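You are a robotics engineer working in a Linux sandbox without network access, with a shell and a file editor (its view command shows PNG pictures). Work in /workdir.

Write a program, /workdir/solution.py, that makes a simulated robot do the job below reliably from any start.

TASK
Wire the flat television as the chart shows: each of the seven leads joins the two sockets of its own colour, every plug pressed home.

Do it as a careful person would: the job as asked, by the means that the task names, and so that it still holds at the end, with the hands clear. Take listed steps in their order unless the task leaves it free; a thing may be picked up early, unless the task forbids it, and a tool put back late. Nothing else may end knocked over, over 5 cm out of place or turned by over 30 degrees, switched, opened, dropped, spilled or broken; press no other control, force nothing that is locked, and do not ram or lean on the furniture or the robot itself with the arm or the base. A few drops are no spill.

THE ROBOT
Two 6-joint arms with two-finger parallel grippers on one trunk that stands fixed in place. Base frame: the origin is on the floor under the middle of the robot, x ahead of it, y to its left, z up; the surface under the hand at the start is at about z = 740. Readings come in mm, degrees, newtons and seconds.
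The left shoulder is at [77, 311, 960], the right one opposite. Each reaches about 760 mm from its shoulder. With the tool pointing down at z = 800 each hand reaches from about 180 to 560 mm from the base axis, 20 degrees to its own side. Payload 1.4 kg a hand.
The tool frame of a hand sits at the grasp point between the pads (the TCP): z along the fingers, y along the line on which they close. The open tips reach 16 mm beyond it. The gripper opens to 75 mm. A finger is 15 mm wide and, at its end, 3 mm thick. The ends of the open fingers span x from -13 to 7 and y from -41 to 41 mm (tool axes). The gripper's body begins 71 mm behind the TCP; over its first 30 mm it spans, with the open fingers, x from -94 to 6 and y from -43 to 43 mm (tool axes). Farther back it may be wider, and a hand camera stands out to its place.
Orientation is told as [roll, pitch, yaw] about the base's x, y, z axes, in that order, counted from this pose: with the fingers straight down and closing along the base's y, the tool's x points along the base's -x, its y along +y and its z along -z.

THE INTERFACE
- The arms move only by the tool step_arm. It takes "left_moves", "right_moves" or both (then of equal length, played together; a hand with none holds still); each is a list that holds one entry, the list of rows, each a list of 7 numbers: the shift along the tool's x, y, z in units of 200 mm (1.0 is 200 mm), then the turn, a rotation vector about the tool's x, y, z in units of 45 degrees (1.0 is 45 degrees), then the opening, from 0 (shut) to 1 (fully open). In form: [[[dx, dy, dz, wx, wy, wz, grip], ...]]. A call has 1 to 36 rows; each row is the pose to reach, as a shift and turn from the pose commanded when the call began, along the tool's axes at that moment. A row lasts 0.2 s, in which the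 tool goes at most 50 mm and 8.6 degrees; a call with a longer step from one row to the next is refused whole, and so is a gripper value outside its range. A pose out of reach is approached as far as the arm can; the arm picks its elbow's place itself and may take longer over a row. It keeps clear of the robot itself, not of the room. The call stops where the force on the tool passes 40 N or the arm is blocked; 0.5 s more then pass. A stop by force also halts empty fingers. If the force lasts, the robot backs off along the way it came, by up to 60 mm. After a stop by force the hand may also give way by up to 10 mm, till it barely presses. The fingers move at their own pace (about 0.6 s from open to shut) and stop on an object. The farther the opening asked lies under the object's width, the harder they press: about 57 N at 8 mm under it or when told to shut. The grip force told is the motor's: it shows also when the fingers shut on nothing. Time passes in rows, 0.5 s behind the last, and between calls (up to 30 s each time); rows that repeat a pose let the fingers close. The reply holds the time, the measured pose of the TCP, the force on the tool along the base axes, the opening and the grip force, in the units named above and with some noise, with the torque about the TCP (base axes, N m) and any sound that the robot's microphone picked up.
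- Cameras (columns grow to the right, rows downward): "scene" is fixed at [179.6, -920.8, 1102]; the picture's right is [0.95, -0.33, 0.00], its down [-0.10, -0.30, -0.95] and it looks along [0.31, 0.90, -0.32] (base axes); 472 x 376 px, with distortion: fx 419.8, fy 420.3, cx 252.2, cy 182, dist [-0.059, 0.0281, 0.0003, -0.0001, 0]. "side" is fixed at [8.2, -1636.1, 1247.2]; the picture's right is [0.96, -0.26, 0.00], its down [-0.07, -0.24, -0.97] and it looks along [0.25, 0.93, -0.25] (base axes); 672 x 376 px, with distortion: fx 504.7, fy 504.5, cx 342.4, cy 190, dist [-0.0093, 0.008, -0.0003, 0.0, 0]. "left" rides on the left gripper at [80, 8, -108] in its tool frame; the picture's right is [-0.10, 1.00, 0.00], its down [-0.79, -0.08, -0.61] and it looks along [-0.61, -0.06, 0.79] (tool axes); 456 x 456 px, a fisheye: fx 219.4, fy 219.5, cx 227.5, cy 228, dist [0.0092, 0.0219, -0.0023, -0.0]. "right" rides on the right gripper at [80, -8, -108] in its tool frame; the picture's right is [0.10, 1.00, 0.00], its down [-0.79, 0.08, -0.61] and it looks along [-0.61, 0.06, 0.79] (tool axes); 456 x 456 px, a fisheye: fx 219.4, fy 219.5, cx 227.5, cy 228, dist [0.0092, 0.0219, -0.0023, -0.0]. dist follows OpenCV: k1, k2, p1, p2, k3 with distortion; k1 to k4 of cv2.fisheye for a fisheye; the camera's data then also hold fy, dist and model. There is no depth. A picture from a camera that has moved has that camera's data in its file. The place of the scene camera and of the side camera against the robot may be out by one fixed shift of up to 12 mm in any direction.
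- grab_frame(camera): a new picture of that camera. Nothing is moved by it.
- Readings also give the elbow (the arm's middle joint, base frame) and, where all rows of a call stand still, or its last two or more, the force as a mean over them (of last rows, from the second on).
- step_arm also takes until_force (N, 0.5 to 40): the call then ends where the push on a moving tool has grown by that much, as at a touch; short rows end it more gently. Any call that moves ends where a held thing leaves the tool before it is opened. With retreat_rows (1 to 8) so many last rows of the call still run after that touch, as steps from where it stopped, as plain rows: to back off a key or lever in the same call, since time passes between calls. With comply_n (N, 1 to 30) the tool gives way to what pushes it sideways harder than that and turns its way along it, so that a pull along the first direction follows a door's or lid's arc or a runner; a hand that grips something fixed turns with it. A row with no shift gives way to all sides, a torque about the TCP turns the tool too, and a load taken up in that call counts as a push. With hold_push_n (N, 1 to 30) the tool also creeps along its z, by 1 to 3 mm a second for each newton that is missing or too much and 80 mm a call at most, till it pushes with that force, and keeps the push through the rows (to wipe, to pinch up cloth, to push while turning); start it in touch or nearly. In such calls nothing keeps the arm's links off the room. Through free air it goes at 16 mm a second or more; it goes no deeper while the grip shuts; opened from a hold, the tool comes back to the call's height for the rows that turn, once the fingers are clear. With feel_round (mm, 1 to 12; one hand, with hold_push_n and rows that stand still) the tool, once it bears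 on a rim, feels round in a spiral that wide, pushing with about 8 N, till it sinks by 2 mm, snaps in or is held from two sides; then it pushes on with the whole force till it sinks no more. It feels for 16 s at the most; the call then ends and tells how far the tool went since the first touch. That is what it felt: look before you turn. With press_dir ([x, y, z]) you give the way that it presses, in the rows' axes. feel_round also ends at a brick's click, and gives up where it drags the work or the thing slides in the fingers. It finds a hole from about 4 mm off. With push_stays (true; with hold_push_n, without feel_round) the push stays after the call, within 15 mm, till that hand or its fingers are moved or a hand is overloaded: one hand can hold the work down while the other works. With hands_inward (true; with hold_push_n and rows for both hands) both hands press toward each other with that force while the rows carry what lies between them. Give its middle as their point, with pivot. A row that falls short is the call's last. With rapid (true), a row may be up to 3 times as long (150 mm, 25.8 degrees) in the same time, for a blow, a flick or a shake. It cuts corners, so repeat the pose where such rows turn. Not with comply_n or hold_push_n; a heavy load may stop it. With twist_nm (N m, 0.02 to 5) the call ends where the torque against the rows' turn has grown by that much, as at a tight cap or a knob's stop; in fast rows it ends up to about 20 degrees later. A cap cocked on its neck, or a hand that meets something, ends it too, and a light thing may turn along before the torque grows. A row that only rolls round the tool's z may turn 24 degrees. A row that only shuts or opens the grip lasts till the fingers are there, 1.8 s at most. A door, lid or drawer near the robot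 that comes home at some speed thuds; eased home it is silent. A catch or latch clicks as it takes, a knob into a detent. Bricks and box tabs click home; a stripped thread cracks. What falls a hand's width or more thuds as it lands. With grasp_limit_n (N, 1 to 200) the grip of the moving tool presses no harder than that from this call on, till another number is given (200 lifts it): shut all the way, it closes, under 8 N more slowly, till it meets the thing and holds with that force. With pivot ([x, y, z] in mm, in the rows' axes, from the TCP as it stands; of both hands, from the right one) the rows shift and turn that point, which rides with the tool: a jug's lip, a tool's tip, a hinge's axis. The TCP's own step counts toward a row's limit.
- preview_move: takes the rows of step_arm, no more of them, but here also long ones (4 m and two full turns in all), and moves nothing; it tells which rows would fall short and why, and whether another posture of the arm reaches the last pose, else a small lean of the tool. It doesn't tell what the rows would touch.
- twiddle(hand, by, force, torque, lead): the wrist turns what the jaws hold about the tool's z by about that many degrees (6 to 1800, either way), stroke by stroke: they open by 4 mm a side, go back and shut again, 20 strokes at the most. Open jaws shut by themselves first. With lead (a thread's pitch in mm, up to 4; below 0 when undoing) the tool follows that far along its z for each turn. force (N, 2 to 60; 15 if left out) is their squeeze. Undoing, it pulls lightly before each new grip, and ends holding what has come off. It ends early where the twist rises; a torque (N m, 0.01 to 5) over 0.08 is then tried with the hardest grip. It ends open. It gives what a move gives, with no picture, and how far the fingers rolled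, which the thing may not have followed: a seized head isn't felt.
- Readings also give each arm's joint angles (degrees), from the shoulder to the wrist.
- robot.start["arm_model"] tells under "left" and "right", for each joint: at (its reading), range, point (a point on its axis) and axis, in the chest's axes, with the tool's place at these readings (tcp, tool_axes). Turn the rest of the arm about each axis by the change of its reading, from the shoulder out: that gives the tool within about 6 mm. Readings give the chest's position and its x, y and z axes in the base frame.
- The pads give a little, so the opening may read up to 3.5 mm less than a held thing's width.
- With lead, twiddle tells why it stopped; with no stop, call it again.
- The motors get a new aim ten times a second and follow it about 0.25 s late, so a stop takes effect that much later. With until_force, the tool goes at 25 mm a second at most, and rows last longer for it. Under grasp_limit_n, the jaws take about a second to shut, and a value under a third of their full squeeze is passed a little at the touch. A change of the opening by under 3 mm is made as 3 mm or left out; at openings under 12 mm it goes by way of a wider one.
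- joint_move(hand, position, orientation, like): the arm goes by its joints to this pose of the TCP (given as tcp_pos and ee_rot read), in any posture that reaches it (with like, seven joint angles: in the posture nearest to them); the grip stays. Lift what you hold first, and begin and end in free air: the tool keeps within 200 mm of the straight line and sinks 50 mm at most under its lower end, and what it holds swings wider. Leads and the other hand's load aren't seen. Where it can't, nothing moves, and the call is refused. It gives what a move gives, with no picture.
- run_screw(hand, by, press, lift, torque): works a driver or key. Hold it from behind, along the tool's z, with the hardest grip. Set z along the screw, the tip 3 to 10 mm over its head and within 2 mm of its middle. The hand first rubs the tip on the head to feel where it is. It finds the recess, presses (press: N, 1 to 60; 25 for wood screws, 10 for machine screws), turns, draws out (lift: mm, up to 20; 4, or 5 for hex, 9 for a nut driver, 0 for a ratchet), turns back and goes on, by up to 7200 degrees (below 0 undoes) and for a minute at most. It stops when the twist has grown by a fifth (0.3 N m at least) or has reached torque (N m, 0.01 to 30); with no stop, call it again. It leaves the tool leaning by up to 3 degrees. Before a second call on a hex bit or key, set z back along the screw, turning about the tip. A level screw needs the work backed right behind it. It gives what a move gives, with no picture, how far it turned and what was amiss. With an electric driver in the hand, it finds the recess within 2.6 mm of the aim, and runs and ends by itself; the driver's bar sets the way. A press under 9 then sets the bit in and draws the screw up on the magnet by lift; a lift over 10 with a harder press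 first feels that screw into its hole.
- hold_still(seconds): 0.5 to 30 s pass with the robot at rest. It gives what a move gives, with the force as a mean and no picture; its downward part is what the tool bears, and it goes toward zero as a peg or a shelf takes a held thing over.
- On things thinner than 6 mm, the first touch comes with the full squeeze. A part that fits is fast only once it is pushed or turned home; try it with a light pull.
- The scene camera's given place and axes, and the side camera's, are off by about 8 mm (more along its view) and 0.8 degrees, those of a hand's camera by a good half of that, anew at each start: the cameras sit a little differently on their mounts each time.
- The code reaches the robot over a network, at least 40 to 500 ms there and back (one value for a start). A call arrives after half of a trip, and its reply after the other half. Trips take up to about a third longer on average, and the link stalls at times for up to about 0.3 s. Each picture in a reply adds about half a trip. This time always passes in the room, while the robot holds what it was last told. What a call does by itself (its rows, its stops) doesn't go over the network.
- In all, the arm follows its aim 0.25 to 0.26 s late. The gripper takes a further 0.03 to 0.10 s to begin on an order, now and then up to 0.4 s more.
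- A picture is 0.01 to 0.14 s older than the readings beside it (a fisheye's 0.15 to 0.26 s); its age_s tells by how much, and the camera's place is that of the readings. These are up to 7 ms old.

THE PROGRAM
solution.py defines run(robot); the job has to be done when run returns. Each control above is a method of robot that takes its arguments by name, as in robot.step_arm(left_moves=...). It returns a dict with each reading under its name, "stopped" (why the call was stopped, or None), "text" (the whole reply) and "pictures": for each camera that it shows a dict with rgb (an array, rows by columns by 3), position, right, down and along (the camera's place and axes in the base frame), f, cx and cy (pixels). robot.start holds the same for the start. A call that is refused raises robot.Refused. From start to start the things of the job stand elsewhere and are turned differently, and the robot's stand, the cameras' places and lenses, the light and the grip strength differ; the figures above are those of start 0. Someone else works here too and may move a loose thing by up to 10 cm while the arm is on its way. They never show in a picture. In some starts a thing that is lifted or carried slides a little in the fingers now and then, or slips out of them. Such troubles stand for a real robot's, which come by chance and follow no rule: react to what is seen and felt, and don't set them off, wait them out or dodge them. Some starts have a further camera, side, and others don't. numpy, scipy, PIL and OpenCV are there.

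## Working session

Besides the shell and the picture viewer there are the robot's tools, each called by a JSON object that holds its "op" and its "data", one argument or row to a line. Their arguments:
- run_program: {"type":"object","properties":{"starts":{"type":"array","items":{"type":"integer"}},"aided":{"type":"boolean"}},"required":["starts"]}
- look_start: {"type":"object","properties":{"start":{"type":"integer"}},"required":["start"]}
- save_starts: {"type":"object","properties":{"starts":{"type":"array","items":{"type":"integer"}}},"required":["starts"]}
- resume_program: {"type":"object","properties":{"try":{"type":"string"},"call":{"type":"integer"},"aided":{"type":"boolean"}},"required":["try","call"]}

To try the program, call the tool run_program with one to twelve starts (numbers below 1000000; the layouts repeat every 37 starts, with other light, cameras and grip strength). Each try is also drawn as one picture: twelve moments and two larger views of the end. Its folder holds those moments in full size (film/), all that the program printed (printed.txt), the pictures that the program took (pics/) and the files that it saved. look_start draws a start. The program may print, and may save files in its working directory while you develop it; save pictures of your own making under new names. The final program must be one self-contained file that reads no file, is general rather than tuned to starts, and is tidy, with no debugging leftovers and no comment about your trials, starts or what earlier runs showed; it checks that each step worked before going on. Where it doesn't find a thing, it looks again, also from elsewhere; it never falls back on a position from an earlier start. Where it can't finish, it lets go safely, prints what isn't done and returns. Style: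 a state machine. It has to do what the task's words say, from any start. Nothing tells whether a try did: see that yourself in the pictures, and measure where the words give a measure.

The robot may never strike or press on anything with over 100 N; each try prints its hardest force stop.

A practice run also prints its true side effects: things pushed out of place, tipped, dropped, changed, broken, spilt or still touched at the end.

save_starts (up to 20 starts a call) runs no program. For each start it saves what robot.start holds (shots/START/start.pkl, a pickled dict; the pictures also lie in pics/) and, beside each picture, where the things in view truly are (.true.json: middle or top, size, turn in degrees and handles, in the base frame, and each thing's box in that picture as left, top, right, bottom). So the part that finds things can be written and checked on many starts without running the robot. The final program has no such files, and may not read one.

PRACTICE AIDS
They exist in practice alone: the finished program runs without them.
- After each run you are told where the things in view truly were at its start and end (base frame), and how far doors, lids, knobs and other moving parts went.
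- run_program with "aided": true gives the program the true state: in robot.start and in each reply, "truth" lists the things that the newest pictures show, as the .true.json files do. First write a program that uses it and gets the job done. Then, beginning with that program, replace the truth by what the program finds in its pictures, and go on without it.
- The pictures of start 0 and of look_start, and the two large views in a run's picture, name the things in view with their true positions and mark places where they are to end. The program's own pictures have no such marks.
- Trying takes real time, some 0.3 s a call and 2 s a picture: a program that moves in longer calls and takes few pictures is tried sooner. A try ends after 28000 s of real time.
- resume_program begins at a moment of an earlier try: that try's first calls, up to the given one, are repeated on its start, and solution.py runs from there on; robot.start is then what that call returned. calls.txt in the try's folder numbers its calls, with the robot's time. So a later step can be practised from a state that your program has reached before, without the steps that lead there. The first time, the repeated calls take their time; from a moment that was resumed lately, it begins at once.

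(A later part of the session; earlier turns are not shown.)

```bash
cd /workdir && sed -n 1,345p src/b_see.py
```

```text
# ---------------------------------------------------------------- pictures

HUES = {"red": 2, "orange": 23, "brown": 23, "yellow": 47, "green": 135, "blue": 221}
HUE_WIDTH = {"red": 7, "orange": 7, "brown": 8, "yellow": 8, "green": 24, "blue": 14}
CUES = (*HUES, "white", "dark", "finger", "none")
GRAINS = 12
TABLE_TINT = np.array([0.93, 1.0, 0.975])

# The outline of a finger as its camera sees it: x, distance from the pad's face, z.
FINGER = np.array([(-40.6, 1.85, -23.7), (-20.6, 0.4, -1.7), (-6.6, 0.2, 14.3), (5.9, -0.1, 14.3), (5.9, 2.7, 14.3),
                   (5.9, 5.2, 1.3), (5.9, 6.5, -7.7), (5.9, 11.3, -21.7), (5.9, 17.9, -36.7), (6, 27, -58)])
FINGER_TIP = np.vstack([FINGER[:8], [(5.9, 0, -23.7), (-6.6, 2.7, 14.3), (-40.6, 8, -23.7)]])
RANDOM = np.random.default_rng(0)


def sample(image, uv, channel=None):
    """Bilinear values of an image (rows, columns, channels) at pixel places."""
    u = np.clip(uv[..., 0], 0, image.shape[1] - 1.001)
    v = np.clip(uv[..., 1], 0, image.shape[0] - 1.001)
    i, j = v.astype(int), u.astype(int)
    a, b = v - i, u - j
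    if channel is None:
        a, b, channel = a[..., None], b[..., None], slice(None)
    return ((image[i, j, channel] * (1 - b) + image[i, j + 1, channel] * b) * (1 - a)
            + (image[i + 1, j, channel] * (1 - b) + image[i + 1, j + 1, channel] * b) * a)


def ramp(x, low, high):
    return np.clip((x - low) / (high - low), 0, 1)


def colour_cues(rgb):
    """For each cue, how well each pixel of a white-balanced image has that colour (0 to 1)."""
    hue, saturation, value = cv2.split(cv2.cvtColor(rgb.astype(np.float32), cv2.COLOR_RGB2HSV))
    strength = saturation * value / (value + 0.08)
    maps = []
    for name, centre in HUES.items():
        off = ((hue - centre + 180) % 360 - 180) / (HUE_WIDTH[name] + 1.0 / (strength + 0.05))
        maps.append(np.exp(-0.5 * off ** 2) * ramp(strength, *((0.12, 0.32) if name == "brown" else (0.14, 0.45))))
    grey, dark = ramp(strength, 0.3, 0.12), ramp(value, 0.8, 0.2)
    return np.dstack([*maps, grey * ramp(value, 0.3, 1.5), dark, dark * ramp(strength, 0.45, 0.2), 0 * value])


class View:
    """A hand camera's picture, with the tool's pose and the camera's place on the tool."""

    def __init__(self, picture, tool, mount, gap, balance):
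        self.rgb = cv2.GaussianBlur(picture["rgb"].astype(np.float32) / balance.astype(np.float32), (0, 0), 0.6)
        self.focal = np.array([picture["f"], picture["fy"]])
        self.centre = np.array([picture["cx"], picture["cy"]])
        self.lens = np.r_[np.asarray(picture["dist"])[::-1], 1]
        self.tool, self.gap, self.pose = tool, gap, tool @ mount
        self.eye = place(self.pose)

    def project(self, points):
        local = (points - self.eye) @ self.pose[:3, :3]
        radius = norm(local[..., :2])
        angle = np.minimum(np.arctan2(radius, local[..., 2]), 1.6)
        scale = angle * np.polyval(self.lens, angle ** 2) / np.maximum(radius, 1e-9)
        return local[..., :2] * scale[..., None] * self.focal + self.centre

    def ray(self, uv):
        flat = (np.asarray(uv, float) - self.centre) / self.focal
        angle = norm(flat)
        for _ in range(6):
            angle = norm(flat) / np.polyval(self.lens, angle ** 2)
        local = np.concatenate([unit(flat) * np.sin(angle)[..., None], np.cos(angle)[..., None]], -1)
        return local @ self.pose[:3, :3].T

    @cached_property
    def cues(self):
        return colour_cues(self.rgb)

    @cached_property
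    def grain(self):
        """For each of the GRAINS, how well edges run that way at each pixel (-1 to 1), however faint they are."""
        image = np.log(self.rgb + 0.15)
        slope = cv2.Sobel(image, cv2.CV_32F, 0, 1, scale=1 / 8) - 1j * cv2.Sobel(image, cv2.CV_32F, 1, 0, scale=1 / 8)
        doubled = np.square(slope).sum(-1) / (np.square(np.abs(slope)).sum(-1) + 0.012 ** 2)
        maps = (doubled[..., None] * np.exp(-2j * np.pi * np.arange(GRAINS) / GRAINS)).real.astype(np.float32)
        return cv2.GaussianBlur(maps, (0, 0), 0.9)

    @cached_property
    def free(self):
        """The pixels that the hand itself does not cover."""
        mask = np.zeros(self.rgb.shape[:2], np.uint8)
        cv2.circle(mask, tuple(int(c) for c in self.centre), min(mask.shape) // 2 - 5, 1, -1)
        body = [(7, y, -56) for y in range(-64, 65, 8)] + [(7, 64, -150), (7, -64, -150)]
        for outline in (*(finger_outline(self.gap, side, root=True) for side in (1, -1)), np.array(body, float)):
            cv2.fillPoly(mask, [np.round(self.project(put(self.tool, outline)) * 16).astype(np.int32)], 0, shift=4)
        return mask.astype(np.float32)[..., None]

    def sees(self, uv):
        return sample(self.free, uv, 0) > 0.5

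    def find_edges(self, uv, normal, cue, reach):
        """Along each normal, the offset to the likeliest edge and the trust in it."""
        steps = np.arange(-reach - 1, reach + 1.01, 0.5)
        line = uv[:, None] + steps[:, None] * normal[:, None]
        along = normal[:, None, ::-1] * [0.7, -0.7]
        profile = (sample(self.rgb, line + along) + sample(self.rgb, line - along)) / 2
        slope = norm(profile[:, 2:] - profile[:, :-2])
        left, mid, right = slope[:, :-2], slope[:, 1:-1], slope[:, 2:]
        offset = steps[2:-2] + 0.25 * np.clip((right - left) / np.maximum(2 * mid - left - right, 1e-6), -1, 1)
        contrast = mid / (norm(profile[:, 2:-2]) + 0.4)
        trust = ((mid >= left) & (mid > right)) * contrast ** 2 / (contrast ** 2 + 0.04 ** 2)
        inner, outer = (sample(self.cues, line[:, 2:-2] + d * normal[:, None], cue[:, None]) for d in (-1.6, 1.6))
        trust *= np.where(cue[:, None] == CUES.index("none"), 0.5, np.clip(0.25 + 1.5 * (inner - outer), 0.02, 1))
        best = np.argmax(trust * np.sqrt(contrast) * np.exp(-(offset / reach) ** 2), 1)
        rows = np.arange(len(uv))
        return offset[rows, best], trust[rows, best]

    def fit(self, outline, pose, prior, spread, reaches=(5, 3, 2, 2, 1.5)):
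        """Move a model till its edges lie on the picture's; returns its pose and the share of edges found.

        outline(view, pose) gives edge points, tangents and outward directions in the model's frame, and
        their cues.  spread tells how far the pose may lie from the prior, along and about the model's axes.
        """
        stiffness = 1 / np.square(spread)
        found = 0.0
        for reach in reaches:
            points, tangent, outward, cue = outline(self, pose)
            if len(points) < 8:
                return pose, 0.0
            uv = self.project(put(pose, points))
            grad = np.stack([self.project(put(pose, points + 0.1 * axis)) - uv for axis in np.eye(3)], -1) / 0.1
            normal = unit((grad @ tangent[..., None])[..., 0])[:, ::-1] * [1, -1]
            normal *= np.sign(np.einsum("ni,nij,nj->n", normal, grad, outward) + 1e-9)[:, None]
            push = np.einsum("ni,nij->nj", normal, grad)
            slope = np.hstack([push, np.radians(np.cross(points, push))])
            offset, trust = self.find_edges(uv, normal, cue, reach)
            away, step = untwist(inv(prior) @ pose), np.zeros(6)
            for _ in range(4):
                weight = 1.5 * trust / (1 + ((offset - slope @ step) / (0.3 * reach)) ** 2) ** 2
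                step = np.linalg.solve(slope.T * weight @ slope + np.diag(stiffness),
                                       slope.T * weight @ offset - stiffness * away)
            pose = pose @ twist(step)
            found = float(np.mean((np.abs(offset - slope @ step) < 0.8) & (trust > 0.12)))
        return pose, found

    def rate(self, probes, poses, edge_weight=1.0):
        """How well a model fits at each pose: its colour inside, none outside, and contrast at its edges."""
        inner, outer, cue, filling, filling_cue = probes
        uv = self.project(put(poses, np.vstack([inner, outer, filling])))
        limit = np.array(self.rgb.shape[1::-1]) - 1
        u, v = np.moveaxis(np.clip(uv + 0.5, 0, limit).astype(int), -1, 0)
        free = self.free[v, u, 0]
        colour = self.cues[v, u, np.r_[cue, cue, filling_cue]] * free
        n = len(inner)
        both = free[:, :n] * free[:, n:2 * n] if len(filling) else 1
        score = ((colour[:, :n] - colour[:, n:2 * n]) * both).mean(1)
        if len(filling):
            score += 0.5 * colour[:, 2 * n:].mean(1)
        if edge_weight:
            a, b = self.rgb[v[:, :n], u[:, :n]], self.rgb[v[:, n:2 * n], u[:, n:2 * n]]
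            contrast = norm(a - b) / (norm(a + b) / 2 + 0.4)
            score += edge_weight * (both * contrast / (contrast + 0.1)).mean(1)
        return score

    def search(self, probes, prior, spread, about=None, count=2500, edge_weight=1.0):
        """The best-rated pose round the prior; spread is along and about the axes of the frame 'about'."""
        about = prior if about is None else about
        x = RANDOM.normal(size=(count, 6))
        for width in (0.35, 0.22, 0.14, 0.08, 0.04, 0.0):
            x = np.clip(x, -3.2, 3.2)
            poses = about @ twist(x * spread) @ inv(about) @ prior
            score = self.rate(probes, poses, edge_weight) - 0.004 * np.square(x).sum(1)
            order = np.argsort(-score)
            elite = x[order[:max(4, int(120 * width))]]
            x = np.vstack([elite, elite[RANDOM.integers(len(elite), size=count // 3)]
                           + RANDOM.normal(size=(count // 3, 6)) * width * RANDOM.uniform(0.3, 1.2, (count // 3, 1))])
        return poses[order[0]], float(score[order[0]])


def finger_outline(gap, side, root=False):
    corners = np.vstack([FINGER, [(-60, 3, -58)]]) if root else FINGER[:-1]
    return (corners + [0, gap / 2, 0]) * [1, side, 1]


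def along_line(corners, step):
    """Evenly spread points of a polyline, and its direction at each."""
    points, tangents = [], []
    for a, b in zip(corners[:-1], corners[1:]):
        count = max(1, round(norm(b - a) / step))
        points += [a + (b - a) * (i + 0.5) / count for i in range(count)]
        tangents += [unit(b - a)] * count
    return np.array(points), np.array(tangents)


def calibrate_mount(view, nominal):
    """The camera's true place on the tool, from where its own open fingers show."""
    parts = []
    for side in (1, -1):
        corners = put(inv(nominal), finger_outline(view.gap, side))
        for stretch, step in ((corners[:3], 2.5), (corners[2:6], 1.0), (corners[5:], 2.0)):
            points, tangent = along_line(stretch, step)
            parts.append((points, tangent, side * unit(np.cross(tangent, points))))
    points, tangent, outward = (np.vstack(part) for part in zip(*parts))
    cue = np.full(len(points), CUES.index("dark"))
    spread = np.array([3, 3, 5, 0.4, 0.4, 0.4])
    pose, _ = view.search((points - 1.5 * outward, points + 1.5 * outward, cue, points[:0], cue[:0]), view.pose, spread)
    pose, found = view.fit(lambda *_: (points, tangent, outward, cue), pose, view.pose, 2 * spread, (4, 3, 2, 2, 1.5))
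    return nominal @ inv(pose) @ view.pose, found


def finger_probes(view, tool, gap):
    """Points in and round the outline that the other hand's two fingertips have together in a picture."""
    eye, fingers = put(inv(tool), [view.eye])[0], [(FINGER_TIP + [0, gap / 2, 0]) * [1, side, 1] for side in (1, -1)]
    hulls = [cv2.convexHull(np.float32(view.project(put(tool, corners))), returnPoints=False)[:, 0] for corners in fingers]
    rims, probes = [corners[hull] for corners, hull in zip(fingers, hulls)], []
    for rim, other in zip(rims, rims[::-1]):
        points, tangent = along_line(np.vstack([rim, rim[:1]]), 2)
        outward = unit(np.cross(tangent, points - eye))
        outward *= np.sign((outward * (points - rim.mean(0))).sum(-1))[:, None]
        shown = [cv2.pointPolygonTest(np.float32(view.project(put(tool, other))), uv, True) < -1
                 for uv in view.project(put(tool, points + outward))]
        probes.append(np.stack([points + depth * outward for depth in (-1.1, 1.1, -3)])[:, shown & (points[:, 2] > -21)])
    inner, outer, filling = np.concatenate(probes, 1)
    cue = np.full(len(inner), CUES.index("finger"))
    return inner, outer, cue, filling, cue


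def find_hands(views, skew, slack):
    """How far the second of two hands that face each other stands off its pose, as the first one counts it.

    Each hand's camera sees the other's fingertips from the side; returns that shift and how well they fit.
    """
    middle = shift(place(views[0].tool + views[1].tool) / 2)
    probes = [finger_probes(view, shift(way * skew) @ other.tool, other.gap) for view, other, way in zip(views, views[::-1], (1, -1))]

    def cost(x):
        moves = middle @ twist(x) @ inv(middle)
        scores = views[0].rate(probes[0], moves @ views[1].tool) + views[1].rate(probes[1], inv(moves) @ views[0].tool)
        return 0.02 * np.square((x - np.r_[skew, 0, 0, 0]) / np.repeat([slack, 2.5], 3)).sum(-1) - scores / 2

    grid = np.array([*product(*[spaced(1.4 * slack, 0.3 * slack)] * 3, [0], [0], [0])]) + np.r_[skew, 0, 0, 0]
    x, misfit = optimise(cost, grid[np.argmin(cost(grid))], np.repeat([1.3, 2], 3), 400)
    return put(middle @ twist(x) @ inv(middle), [place(views[1].tool)])[0] - place(views[1].tool), -misfit


class Boxes:
    """A rigid model of boxes, each (middle, size, cue); one without height is a flat patch."""

    def __init__(self, boxes, step):
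        self.middle, size = (np.array([box[i] for box in boxes], float) for i in (0, 1))
        self.half = size / 2
        self.cue = np.array([CUES.index(box[2]) for box in boxes])
        rows = []
        for index, (middle, half) in enumerate(zip(self.middle, self.half)):
            for axis in range(3):
                tangent, first, second = np.roll(np.eye(3), -axis, 0)
                count = int(np.ceil((2 * half[axis] - 2) / max(step, half[axis] / 10)))
                for a, b in ((1, 1), (1, -1), (-1, 1), (-1, -1)):
                    normals = a * first, b * second
                    if half[2] == 0 and min(normals[0][2], normals[1][2]) < 0:
                        continue
                    for t in (np.arange(max(count, 0)) + 0.5) / max(count, 1) * 2 - 1:
                        point = middle + half * (normals[0] + normals[1]) + tangent * t * (half[axis] - 1)
                        rows.append((*point, *tangent, *normals[0], *normals[1], index))
        rows = np.array(rows)
        self.points, self.tangent, self.first, self.second = (rows[:, i:i + 3] for i in (0, 3, 6, 9))
        self.owner = rows[:, 12].astype(int)

    def hidden(self, points, eye):
        """Whether a box lies between each point and the eye, both in the model's frame."""
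        way = unit(eye - points)
        way = np.where(np.abs(way) < 1e-6, 1e-6, way)[:, None]
        a, b = ((self.middle + s * (self.half - 0.1) - points[:, None]) / way for s in (-1, 1))
        near, far = np.minimum(a, b).max(-1), np.maximum(a, b).min(-1)
        return ((far > np.maximum(near, 0.5)) & (self.half[:, 2] > 0)).any(1)

    def outline(self, view, pose, masked=True):
        """The edge points that the view shows, with tangents, outward directions and cues."""
        eye = put(inv(pose), [view.eye])[0]
        way = unit(eye - self.points)
        a, b = ((way * normal).sum(1) for normal in (self.first, self.second))
        flat = self.half[self.owner, 2] == 0
        rim = flat | (a * b < 0)
        outward = self.first + self.second
        outward[flat, 2] = 0
        across = unit(np.cross(self.tangent, way))
        outward = across * np.sign((across * outward).sum(1) + 1e-9)[:, None]
        keep = (flat | (np.maximum(a, b) > 0)) & (rim | (np.minimum(a, b) > 0.2))
        keep &= np.abs((way * self.tangent).sum(1)) < 0.97
        keep[keep] = ~self.hidden(self.points[keep], eye)
        if masked:
            keep &= view.sees(view.project(put(pose, self.points - outward)))
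        cue = np.where(rim, self.cue[self.owner], CUES.index("none"))
        return self.points[keep], self.tangent[keep], outward[keep], cue[keep]

    def probes(self, view, pose, depth, most=160, masked=False):
        """Points just inside and outside the outline, and on the boxes' faces, for View.rate."""
        points, _, outward, cue = self.outline(view, pose, masked)
        every = max(1, len(points) // most)
        points, outward, cue = points[::every], outward[::every], cue[::every]
        coloured = cue < CUES.index("dark")
        owner = np.argmin(np.abs(np.abs(points[:, None] - self.middle) - self.half).sum(-1)
                          + 1e3 * (cue[:, None] != self.cue), 1)
        filling = (points + self.middle[owner])[coloured] / 2
        return points - depth * outward, points + depth * outward, cue, filling[::2], cue[coloured][::2]


# ---------------------------------------------------------------- the television and its plugs

# The television's frame lies in the plane of the sockets' tops; each slot is long along its y.
SOCKETS = {"yellow": ((-89.3, -177.6), (29.0, -154.6)), "green": ((-89.1, -21.4), (-31.1, -124.5)),
           "white": ((-89.0, 45.9), (-31.0, -47.4)), "blue": ((54.2, -94.6), (113.6, -4.5)),
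           "red": ((24.2, -44.5), (24.4, 75.9)), "orange": ((69.7, 156.2), (115.7, 60.7)),
           "brown": ((-12.6, 151.2), (-88.8, 179.3))}
SOCKET_TOP = 779.5
BOARDS = [((13, -100, -13), (127, 152, 0), "green"), ((29, 115, -13), (135, 123, 0), "yellow"),
          ((116, -64, -13), (32, 148, 0), "green"), ((-88.5, -160, -13), (29, 70, 0), "green")]
HOUSINGS = [((*xy, -5.8), (18.7, 18.8, 11.6), colour) for colour, pair in SOCKETS.items() for xy in pair]
SLOTS = [((*xy, 0), (6.6, 12.6, 0), "dark") for pair in SOCKETS.values() for xy in pair]
TV_COARSE, TV_FINE = Boxes(BOARDS, 8), Boxes(HOUSINGS, 4)
TV_WHOLE = Boxes(BOARDS + HOUSINGS, 6)
TV_SHARP = Boxes(HOUSINGS + SLOTS, 3)


def tv_guess(x, y, yaw):
    return shift(x, y, SOCKET_TOP) @ turn(Z, yaw)


def find_tv(view, guess, slack):
    """The television's pose from a view high above it, and the share of its edges found."""
    spread = np.array([slack, slack, 6, 2, 2, 3 + slack / 8])
    pose, _ = view.search(TV_COARSE.probes(view, guess, 12), guess, spread, edge_weight=0)
    return track_tv(view, pose, 6, 2.0)


def track_tv(view, prior, slack, tilt):
    """The television's pose near a prior that may be off by a shift and by a turn about the camera."""
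    spread = np.array([slack] * 3 + [tilt] * 3)
    pose, _ = view.search(TV_WHOLE.probes(view, prior, 4, 220, masked=True), prior, spread, view.pose, 1500, 0.3)
    pose, _ = view.search(TV_FINE.probes(view, pose, 2, 220, masked=True), pose, spread / 3, view.pose, 900, 0.5)
    return view.fit(TV_SHARP.outline, pose, pose, [10, 10, 10, 3, 3, 3], (3, 3, 2, 2, 1.5))


# A plug's frame lies in the middle of its body: z points to the tongue, x across its 13 mm, y across its 16 mm.
PLUG_TIP, PLUG_BACK, SEAT_HEIGHT = 17.0, 10.0, 10.0
PLUG_BOXES = (((0, 0, 13.5), (6.1, 12.1, 7.1)), ((0, 0, 0), (12.9, 16, 20)))
PLUG_RODS = ((2.85, -10, -14.4), (1.6, -14.4, -24))
PLUGS = {colour: Boxes([(*PLUG_BOXES[0], "none"), (*PLUG_BOXES[1], colour if colour in HUES else "none")], 1.8)
         for colour in SOCKETS}
PLUG_SKETCH = Boxes([(*box, "dark") for box in (*PLUG_BOXES, ((0, 0, -18), (3, 3, 16)))], 3.5)
```

```bash
cd /workdir && sed -n 345,661p src/b_see.py
```

```text
PLUG_SKETCH = Boxes([(*box, "dark") for box in (*PLUG_BOXES, ((0, 0, -18), (3, 3, 16)))], 3.5)
OPPONENT = unit(np.array([(1, 1, 1), (1, -1, 0), (1, 1, -2.0)]))


def roll_between(a, b):
    """How far plug b is turned about its axis against plug a; half a turn makes no difference."""
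    return (heading((inv(a) @ b)[..., :3, 0]) + 90) % 180 - 90


def plug_faces(eye):
    """The corners of the eight faces that a plug turns to an eye: tongue, body, then boot and cable."""
    faces, square, across = [], np.array([(1, 1), (1, -1), (-1, -1), (-1, 1)]), unit(np.cross(Z, eye))
    for middle, size in PLUG_BOXES:
        for axis, side in enumerate(np.where(eye > middle, 1, -1)):
            faces.append(middle + np.roll(np.c_[np.full(4, side), square * [1, side]], axis, 1) * size / 2)
    for radius, near, far in PLUG_RODS:
        faces.append(np.outer([near, far, far, near], Z) + np.outer(square[:, 0] * radius, across))
    return np.vstack(faces)


class PlugPatch:
    """The part of a picture round a plug, to be matched by a drawing of that plug."""

    def __init__(self, view, colour, pose):
        uv = view.project(put(pose, [(x, y, z) for x in (-9, 9) for y in (-9, 9) for z in (-21, 18)]))
        limit = np.array(view.rgb.shape[1::-1])
        self.corner = np.clip(uv.min(0) - 9, 0, limit - 20).astype(int)
        end = np.clip(uv.max(0) + 9, self.corner + 20, np.minimum(limit, self.corner + 120)).astype(int)
        box = np.s_[self.corner[1]:end[1], self.corner[0]:end[0]]
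        self.view, self.shape = view, view.rgb[box].shape[:2]
        self.image = view.rgb[box].reshape(-1, 3) @ OPPONENT.T
        self.free = cv2.erode(view.free[box], np.ones((3, 3))).ravel()
        self.cue = view.cues[box][..., CUES.index(colour)].ravel()
        self.pixels = np.indices(self.shape)[::-1].reshape(2, -1).astype(np.float32)
        middle, front = view.project(put(pose, [0 * Z, PLUG_BACK * Z])) - self.corner
        along = np.clip((self.pixels.T - middle) @ unit(front - middle) / (norm(front - middle) + 3), -1.2, 1.2)
        self.shading = np.c_[along, along ** 2 - 0.3]

    def blur(self, flat, width=1.05):
        image = np.ascontiguousarray(flat.reshape(*self.shape, -1), np.float32)
        return cv2.GaussianBlur(image, (0, 0), width).reshape(len(flat), -1)

    def draw(self, poses):
        """For each pose and face, the share of each pixel that the face covers."""
        eye = put(inv(poses[0]), [self.view.eye])[0]
        corners = self.view.project(put(poses, plug_faces(eye))).reshape(-1, 8, 4, 2) - self.corner
        normal = (unit(np.roll(corners, -1, -2) - corners)[..., ::-1] * [-1, 1]).astype(np.float32)
        inside = np.clip(normal @ self.pixels - (normal * corners).sum(-1, keepdims=True).astype(np.float32), -0.5, 0.5)
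        cover, rest = np.maximum(inside[:, :, :2] + inside[:, :, 2:], 0).prod(2), 1
        for part in np.argsort([10 - eye[2], 0, eye[2] + 10]):
            cover[:, 3 * part:3 * part + 3] *= rest
            rest = rest - cover[:, 3 * part:3 * part + 3].sum(1, keepdims=True)
        return cover

    def improve(self, pose, prior, spread):
        """One step towards the pose whose drawing matches best; returns it and the mismatch before the step."""
        nudge = np.array([0.2, 0.2, 0.2, 1, 1, 1])
        covers = self.draw(pose @ twist(np.vstack([np.zeros(6), np.diag(nudge)])))
        faces = self.blur(covers[0].T)
        through = 1 - faces.sum(1, keepdims=True)

        # What lies behind the plug is guessed from the pixels round it, and trusted as far as these are alike.
        sums = ramp(through, 0.96, 1) * np.c_[self.image, self.image ** 2, np.ones(len(faces))]
        sums = self.blur(sums, 2) + 0.01 * self.blur(sums, 6) + 1e-4 * sums.mean(0) + 1e-9
        behind, squares = np.split(sums[:, :6] / sums[:, 6:], 2, 1)
        base = np.average(self.image, 0, faces[:, 3:6].sum(1) ** 4 * self.free * (0.05 + self.cue) + 1e-6)
        noise = np.square((0.03 + 0.05 * norm(base)) * np.array([1, 0.6, 0.6]))
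        variance = noise + 3 * through ** 2 * np.maximum(squares - behind ** 2, 0)

        # Each face has one shade of the body's colour, or of grey; the light may fade along the plug.
        wanted, weight = self.image - through * behind, self.free[:, None] / variance
        shades = tints = np.array([base[0] * X] * 3 + [base] * 5) + 1e-3 * X
        ridge, light = np.array([0.5, 10, 10]) / noise, np.ones((len(faces), 1))
        for _ in range(3):
            lit = faces * light
            weighted = lit.T * weight.T[:, None]
            normal = weighted @ lit + ridge[:, None, None] * np.eye(8)
            usual = np.c_[tints[:, 0], tints[:, 1:] * np.maximum(shades[:, :1] / tints[:, :1], 0.1)]
            shades = np.linalg.solve(normal, weighted @ wanted.T[..., None] + (ridge * usual).T[..., None])[..., 0].T
            plain = faces @ shades
            trust = weight * plain * (1 - through) ** 8
            fade = np.linalg.solve(self.shading.T * (trust * plain).sum(1) @ self.shading + 2000 * np.eye(2),
                                   self.shading.T @ (trust * (wanted - plain)).sum(1))
            light = 1 + self.shading @ fade[:, None]
            residual = wanted - light * plain
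            misfit = (residual ** 2 / variance).sum(1) / 4
            weight = (self.free / (1 + misfit))[:, None] / variance

        change = (covers[1:] - covers[0]) / nudge[:, None, None].astype(np.float32)
        slope = self.blur((np.c_[shades, np.ones(8)].T.astype(np.float32) @ change).T).reshape(-1, 4, 6)
        slope = np.swapaxes(slope[:, :3] * light[..., None] - slope[:, 3:] * behind[..., None], 0, 1)
        slope = slope - lit @ np.linalg.solve(normal, weighted @ slope)
        pull = np.swapaxes(slope * weight.T[..., None], 1, 2) / 2
        away, stiffness = untwist(inv(prior) @ pose), 1 / np.square(spread)
        step = np.linalg.solve((pull @ slope).sum(0) + np.diag(stiffness),
                               1.5 * (pull @ residual.T[..., None]).sum(0)[:, 0] - stiffness * away)
        mismatch = (self.free @ (np.log1p(misfit) + np.log(variance / noise).sum(1) / 8)
                    + (ridge * np.square(shades - usual)).sum() / 4 + 2 * np.square(away) @ stiffness)
        return pose @ twist(step), mismatch


def spaced(spread, step, most=np.inf):
    count = int(min(1.7 * spread, most) / step + 0.5)
    return step * np.arange(-count, count + 1)


class PlugScan:
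    """Rates sketches of a plug, slid over a picture, by the run of the edges and by the colour inside."""
    INSIDE, RIM = np.array([(x, y, z) for x in (-4, 4) for y in (-5, 5) for z in (-7, -2, 2, 7)], float), 150

    def __init__(self, view, colour):
        if colour in HUES:
            tint = view.cues[..., CUES.index(colour)] - 0.7
        else:
            tint = -view.cues[..., :len(HUES)].max(-1) - ramp(view.cues[..., CUES.index("dark")], 0.7, 1)
        maps = np.moveaxis(np.dstack([view.grain, tint]) * view.free, -1, 0)
        self.view, self.maps = view, np.pad(maps, ((0, 0), (self.RIM,) * 2, (self.RIM,) * 2))

    def rate(self, pose, slides=np.zeros((1, 2), int)):
        points, tangent, _, _ = PLUG_SKETCH.outline(self.view, pose, False)
        uv = self.view.project(put(pose, np.vstack([points, self.INSIDE])))
        grain = np.round(heading(self.view.project(put(pose, points + tangent)) - uv[:len(points)]) * GRAINS / 180) % GRAINS
        u, v = np.clip(uv + 0.5, 0, np.array(self.view.rgb.shape[1::-1]) - 1).astype(int).T + self.RIM
        spots = np.ravel_multi_index((np.r_[grain, [GRAINS] * len(self.INSIDE)].astype(int), v, u), self.maps.shape)
        group = np.r_[np.abs(tangent[:, 2]), [2] * len(self.INSIDE)] == np.arange(3)[:, None]
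        weights = (group / np.maximum(group.sum(1, keepdims=True), 1)).astype(np.float32)
        across, along, tint = weights @ self.maps.take(spots[:, None] + slides @ [1, self.maps.shape[2]])
        return np.sqrt(np.maximum(across, 0.02) * np.maximum(along, 0.02)) + 0.6 * tint

    def search(self, prior, spread):
        """The pose of the best sketch among many of different sizes and turns."""
        view, width, swing = self.view, spread[:3].max(), spread[3:5].max()
        distance, way, middle = norm(place(prior) - view.eye), unit(place(prior) - view.eye), view.project(place(prior))
        scale = width * view.focal[0] / distance
        slides = np.stack(np.meshgrid(*[spaced(1.6 * scale, 2, self.RIM - 2)] * 2), -1).reshape(-1, 2)
        best = -np.inf, prior
        for roll, depth, tilt in product(spaced(spread[5], 26, 85), spaced(width, 0.09 * distance), spaced(swing, 9)):
            rot = (turn(way, tilt) @ prior @ turn(Z, roll))[:3, :3]
            score = self.rate(frame(rot, place(prior) + depth * way), slides)
            score -= 0.01 * (np.square(norm(slides) / scale) + np.square([roll / spread[5], depth / width, tilt / swing]).sum())
            if score.max() > best[0]:
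                best = score.max(), frame(rot, view.eye + (distance + depth) * view.ray(middle + slides[score.argmax()]))
        return best[1]


def receded(view, plug, sign=1):
    """Blur makes a plug look smaller, and so farther off: where it seems to be, or with sign -1, where it then is."""
    way = place(plug) - view.eye
    return frame(plug[:3, :3], view.eye + way / (1 - sign * norm(way) / 4700))


def find_plug(view, colour, prior, spread):
    """A plug's pose near a prior (spread: along and about the plug's axes), and how well it fits (0 to 1)."""
    model, spread = PLUGS[colour], np.array(spread, float)
    pose = prior = receded(view, prior)
    scan = PlugScan(view, colour) if spread[:3].max() > 3 else None
    if scan:
        pose = scan.search(prior, spread)
    patch, guesses = PlugPatch(view, colour, pose), [pose]
    pose = pose @ turn(Z, roll_between(pose, prior))
    depths = (-8, 0, 8) if spread[:3].max() > 8 else (-4, 0, 4)
    for roll in np.arange(-90, 90, 18.0):
        for depth in depths if abs(roll) < 2.5 * spread[5] else ():
            start = shift(depth * unit(place(pose) - view.eye)) @ pose @ turn(Z, roll)
            guess, _ = view.fit(model.outline, start, prior @ turn(Z, roll), np.minimum(spread, 12), (4, 3, 2, 1.5))
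            if all(norm(untwist(inv(other) @ guess) / np.repeat([1.5, 5], 3)) > 1 for other in guesses):
                guesses.append(guess)
    for keep, steps in ((4, 1), (2, 3), (1, 3), (1, 4)):
        ranked = []
        for guess in guesses:
            for _ in range(steps):
                guess, mismatch = patch.improve(guess, prior, spread)
            ranked.append((mismatch, guess))
        guesses = [guess for _, guess in sorted(ranked, key=lambda entry: entry[0])[:keep]]
    found = view.fit(model.outline, guesses[0], guesses[0], np.full(6, 0.05), (1.5,))[1]
    return receded(view, guesses[0], -1), (found + scan.rate(guesses[0])[0]) / 2 if scan else found


def axis_plane(view, plug):
    """The normal of the plane in which a picture shows a plug's axis to lie."""
    return unit(np.cross(place(plug) - view.eye, plug[:3, 2]))


def is_plugged(view, colour, socket):
    """Whether a picture shows a plug home in this socket, where it covers the dark slot."""
    seated = socket @ shift(SEAT_HEIGHT * Z) @ DOWN
    lines = np.array([[(x, y, 0) for y in (-3.5, 0, 3.5)] for x in (0, -6.5, 6.5)])
    uv = view.project(put(socket, lines[:, None] + np.array([*product((-1.5, 0, 1.5), (-1.5, 0, 1.5), [0])])[:, None]))
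    slot, *rims = sample(view.rgb, uv).max(-1).mean(-1)
    covered = view.sees(uv).all() and (slot > 0.62 * np.minimum(*rims)).all()
    return covered and find_plug(view, colour, seated, (1, 1, 1, 2, 2, 2))[1] > 0.3


def fit_offsets(sightings, tv):
    """Each arm's joint offsets and the television's pose, from (hand, joints, television in the tool's frame)."""
    def residuals(x):
        errors = [untwist(inv(tv_guess(*x[:3]) @ inv(seen)) @ forward(hand, q + x[3:].reshape(2, 6)[HANDS.index(hand)]))
                  for hand, q, seen in sightings]
        return np.r_[(errors / np.repeat([1.5, 0.4], 3)).ravel(), x[3:] / np.tile([2, 0.8, 0.8, 2.5, 2, 2], 2)]

    x = least_squares(residuals, np.r_[place(tv)[:2], heading(tv[:3, 0]), np.zeros(12)], loss="soft_l1").x
    return dict(zip(HANDS, x[3:].reshape(2, 6))), tv_guess(*x[:3])


# ---------------------------------------------------------------- leads lying about

LEAD_LENGTH = {"brown": 221, "orange": 242, "blue": 243, "white": 245, "green": 243, "red": 256, "yellow": 256}
TRACE_STEP = 7.0


def level(angle):
    """Level unit vectors with these headings."""
    angle = np.radians(angle)
    return np.stack([np.cos(angle), np.sin(angle), np.zeros_like(angle)], -1)


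def colour_at(view, colour, points):
    uv = view.project(points)
    return sample(view.cues, uv, CUES.index(colour)) * view.sees(uv)


def plug_likeness(view, colour, points):
    """How much a plug of this colour seems to lie at each point."""
    ring = level(np.arange(0, 360, 30.0))
    core, edge, around = (points[..., None, :] + radius * ring for radius in (4, 11, 24))
    likeness = np.sort(colour_at(view, colour, core), -1)[..., 2:].mean(-1)
    likeness -= np.sort(colour_at(view, colour, around), -1)[..., 9]
    if colour in ("orange", "brown"):
        chroma = np.ptp(sample(view.rgb, view.project(np.concatenate([core, edge], -2))), axis=-1).max(-1)
        chroma /= np.median(sample(view.rgb, view.project(around))[..., 1], -1) + 0.05
        likeness *= ramp(chroma, *((0.5, 0.7) if colour == "orange" else (0.7, 0.5)))
    return ramp(likeness, 0, 0.2 if colour == "white" else 0.6)


def cable_likeness(view, colour, points, across):
    """How much a cable of this colour seems to run through each point."""
    if colour == "brown":
        # So thin, brown shows little hue; but no other cable is both warmer and less red than the ground.
        uv = view.project(points + np.multiply.outer([0, 6, -6], across))
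        on, *beside = np.log(sample(view.rgb, uv) + 0.05)
        red, green, blue = np.moveaxis(on - beside, -1, 0)
        ridge = np.minimum((red - blue) / 0.1, (0.25 * (red - blue) - red) / 0.1) * ramp(red - green - 1.2 * (green - blue), 0.2, 0.05)
        return np.tanh(np.maximum(ridge, 0)).mean(0) ** 2 * view.sees(uv[0])
    offsets = (0, 5, -5, 11, -11) if colour == "white" else (0, 5, -5)
    on, *beside = colour_at(view, colour, points + np.multiply.outer(offsets, across))
    return np.tanh(np.maximum(on - np.sort(beside, 0)[len(beside) // 2], 0) / (0.1 if colour == "white" else 0.3))


def flat_ground(points):
    return points * [1, 1, 0] + TABLE_Z * Z


def trace_cable(view, colour, plug, whole, ground):
    """The likeliest course of a cable that leaves this plug, whole or a stretch, and its score (0 to 1)."""
    angle = np.arange(0, 360, 4.0)
    paths, score = np.tile(plug - 5 * Z, (len(angle), 1, 1)), np.zeros(len(angle))
    steps = round((LEAD_LENGTH[colour] - 5 if whole else 90) / TRACE_STEP)
    for step in range(steps):
        bends = np.array([-16, -7, 0, 7, 16]) if step > 1 else np.zeros(1)
        angle, score = (angle[:, None] + bends).ravel(), (score[:, None] - (bends / 35) ** 2).ravel()
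        paths = np.repeat(paths, len(bends), 0)
        head = ground(paths[:, -1] + TRACE_STEP * level(angle)) + 4 * Z
        paths = np.concatenate([paths, head[:, None]], 1)
        if 1 < step < steps - 2:
            score += cable_likeness(view, colour, head, level(angle + 90))
            order = np.argsort(-score)
            _, first = np.unique(np.round(np.c_[head[:, :2] / 1.2, angle / 8])[order], axis=0, return_index=True)
            keep = order[np.sort(first)[:250]]
            paths, angle, score = paths[keep], angle[keep], score[keep]
    score = score / (steps - 4)
    if whole:
        ends = paths[:, -1, None] + 5 * Z + level(angle)[:, None] * [[-7], [0], [7]]
        score *= 0.7 + 0.3 * plug_likeness(view, colour, ends).max(1)
    return paths[np.argmax(score)], score.max()


def find_lead(view, colour, allowed, ground=flat_ground, whole=True, decoys=()):
    """A lying lead's course from a plug on, and its score.

    allowed(points) tells where it may lie, and ground(points) sets points down on what lies under them.
    It starts within an arm's reach, and not at one of the decoys, which proved to be something else.
    """
    grid = np.stack(np.meshgrid(np.arange(130, 800, 3.0), np.arange(-700, 740, 3.0), 0, indexing="ij"), -1)
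    grid = ground(grid[:, :, 0]) + 9 * Z
    smooth = ndimage.uniform_filter(colour_at(view, colour, grid), 3)
    spots = grid[(smooth > ndimage.uniform_filter(smooth, 13) + 0.06) & allowed(grid)]
    likeness = plug_likeness(view, colour, spots) * (np.hypot(spots[:, 0] - 60, np.abs(spots[:, 1]) - 300) < 590)
    for decoy in decoys:
        likeness = likeness * (norm(spots - decoy) > 25)
    best = None, 0.0
    for _ in range(5):
        if likeness.max(initial=0) < 0.3 or best[1] > 0.9:
            break
        near = norm(spots - spots[np.argmax(likeness)])
        plug = np.average(spots[near < 16], 0, likeness[near < 16] ** 3)
        path, score = trace_cable(view, colour, plug, whole, ground)
        score *= (0.6 + 0.4 * likeness.max()) * (allowed(path).mean() if whole else 1)
        best = max(best, (path, score), key=lambda found: found[1])
        likeness = likeness * (near > 20)
    return best


def lying_plug(path):
    """The pose of the plug at the start of a lead's course, if it lies on a narrow face."""
    return shift(path[0] + 4 * Z) @ turn(Z, heading(path[0] - path[4])) @ turn(Y, 90) @ turn(Z, 90)


def clutter(view, colour, points):
    """How much of other leads lies at each point of the table."""
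    uv = view.project(points)
    cues = sample(view.cues, uv)
    others = [i for i, name in enumerate(HUES) if HUES[name] != HUES.get(colour)]
    white = cues[..., CUES.index("white")]
    white = ramp(white - np.median(white), 0.1, 0.25) * (colour != "white")
    return np.maximum(cues[..., others].max(-1) * (cues[..., CUES.index(colour)] < 0.5 + (colour == "white")), white) * view.sees(uv)
```

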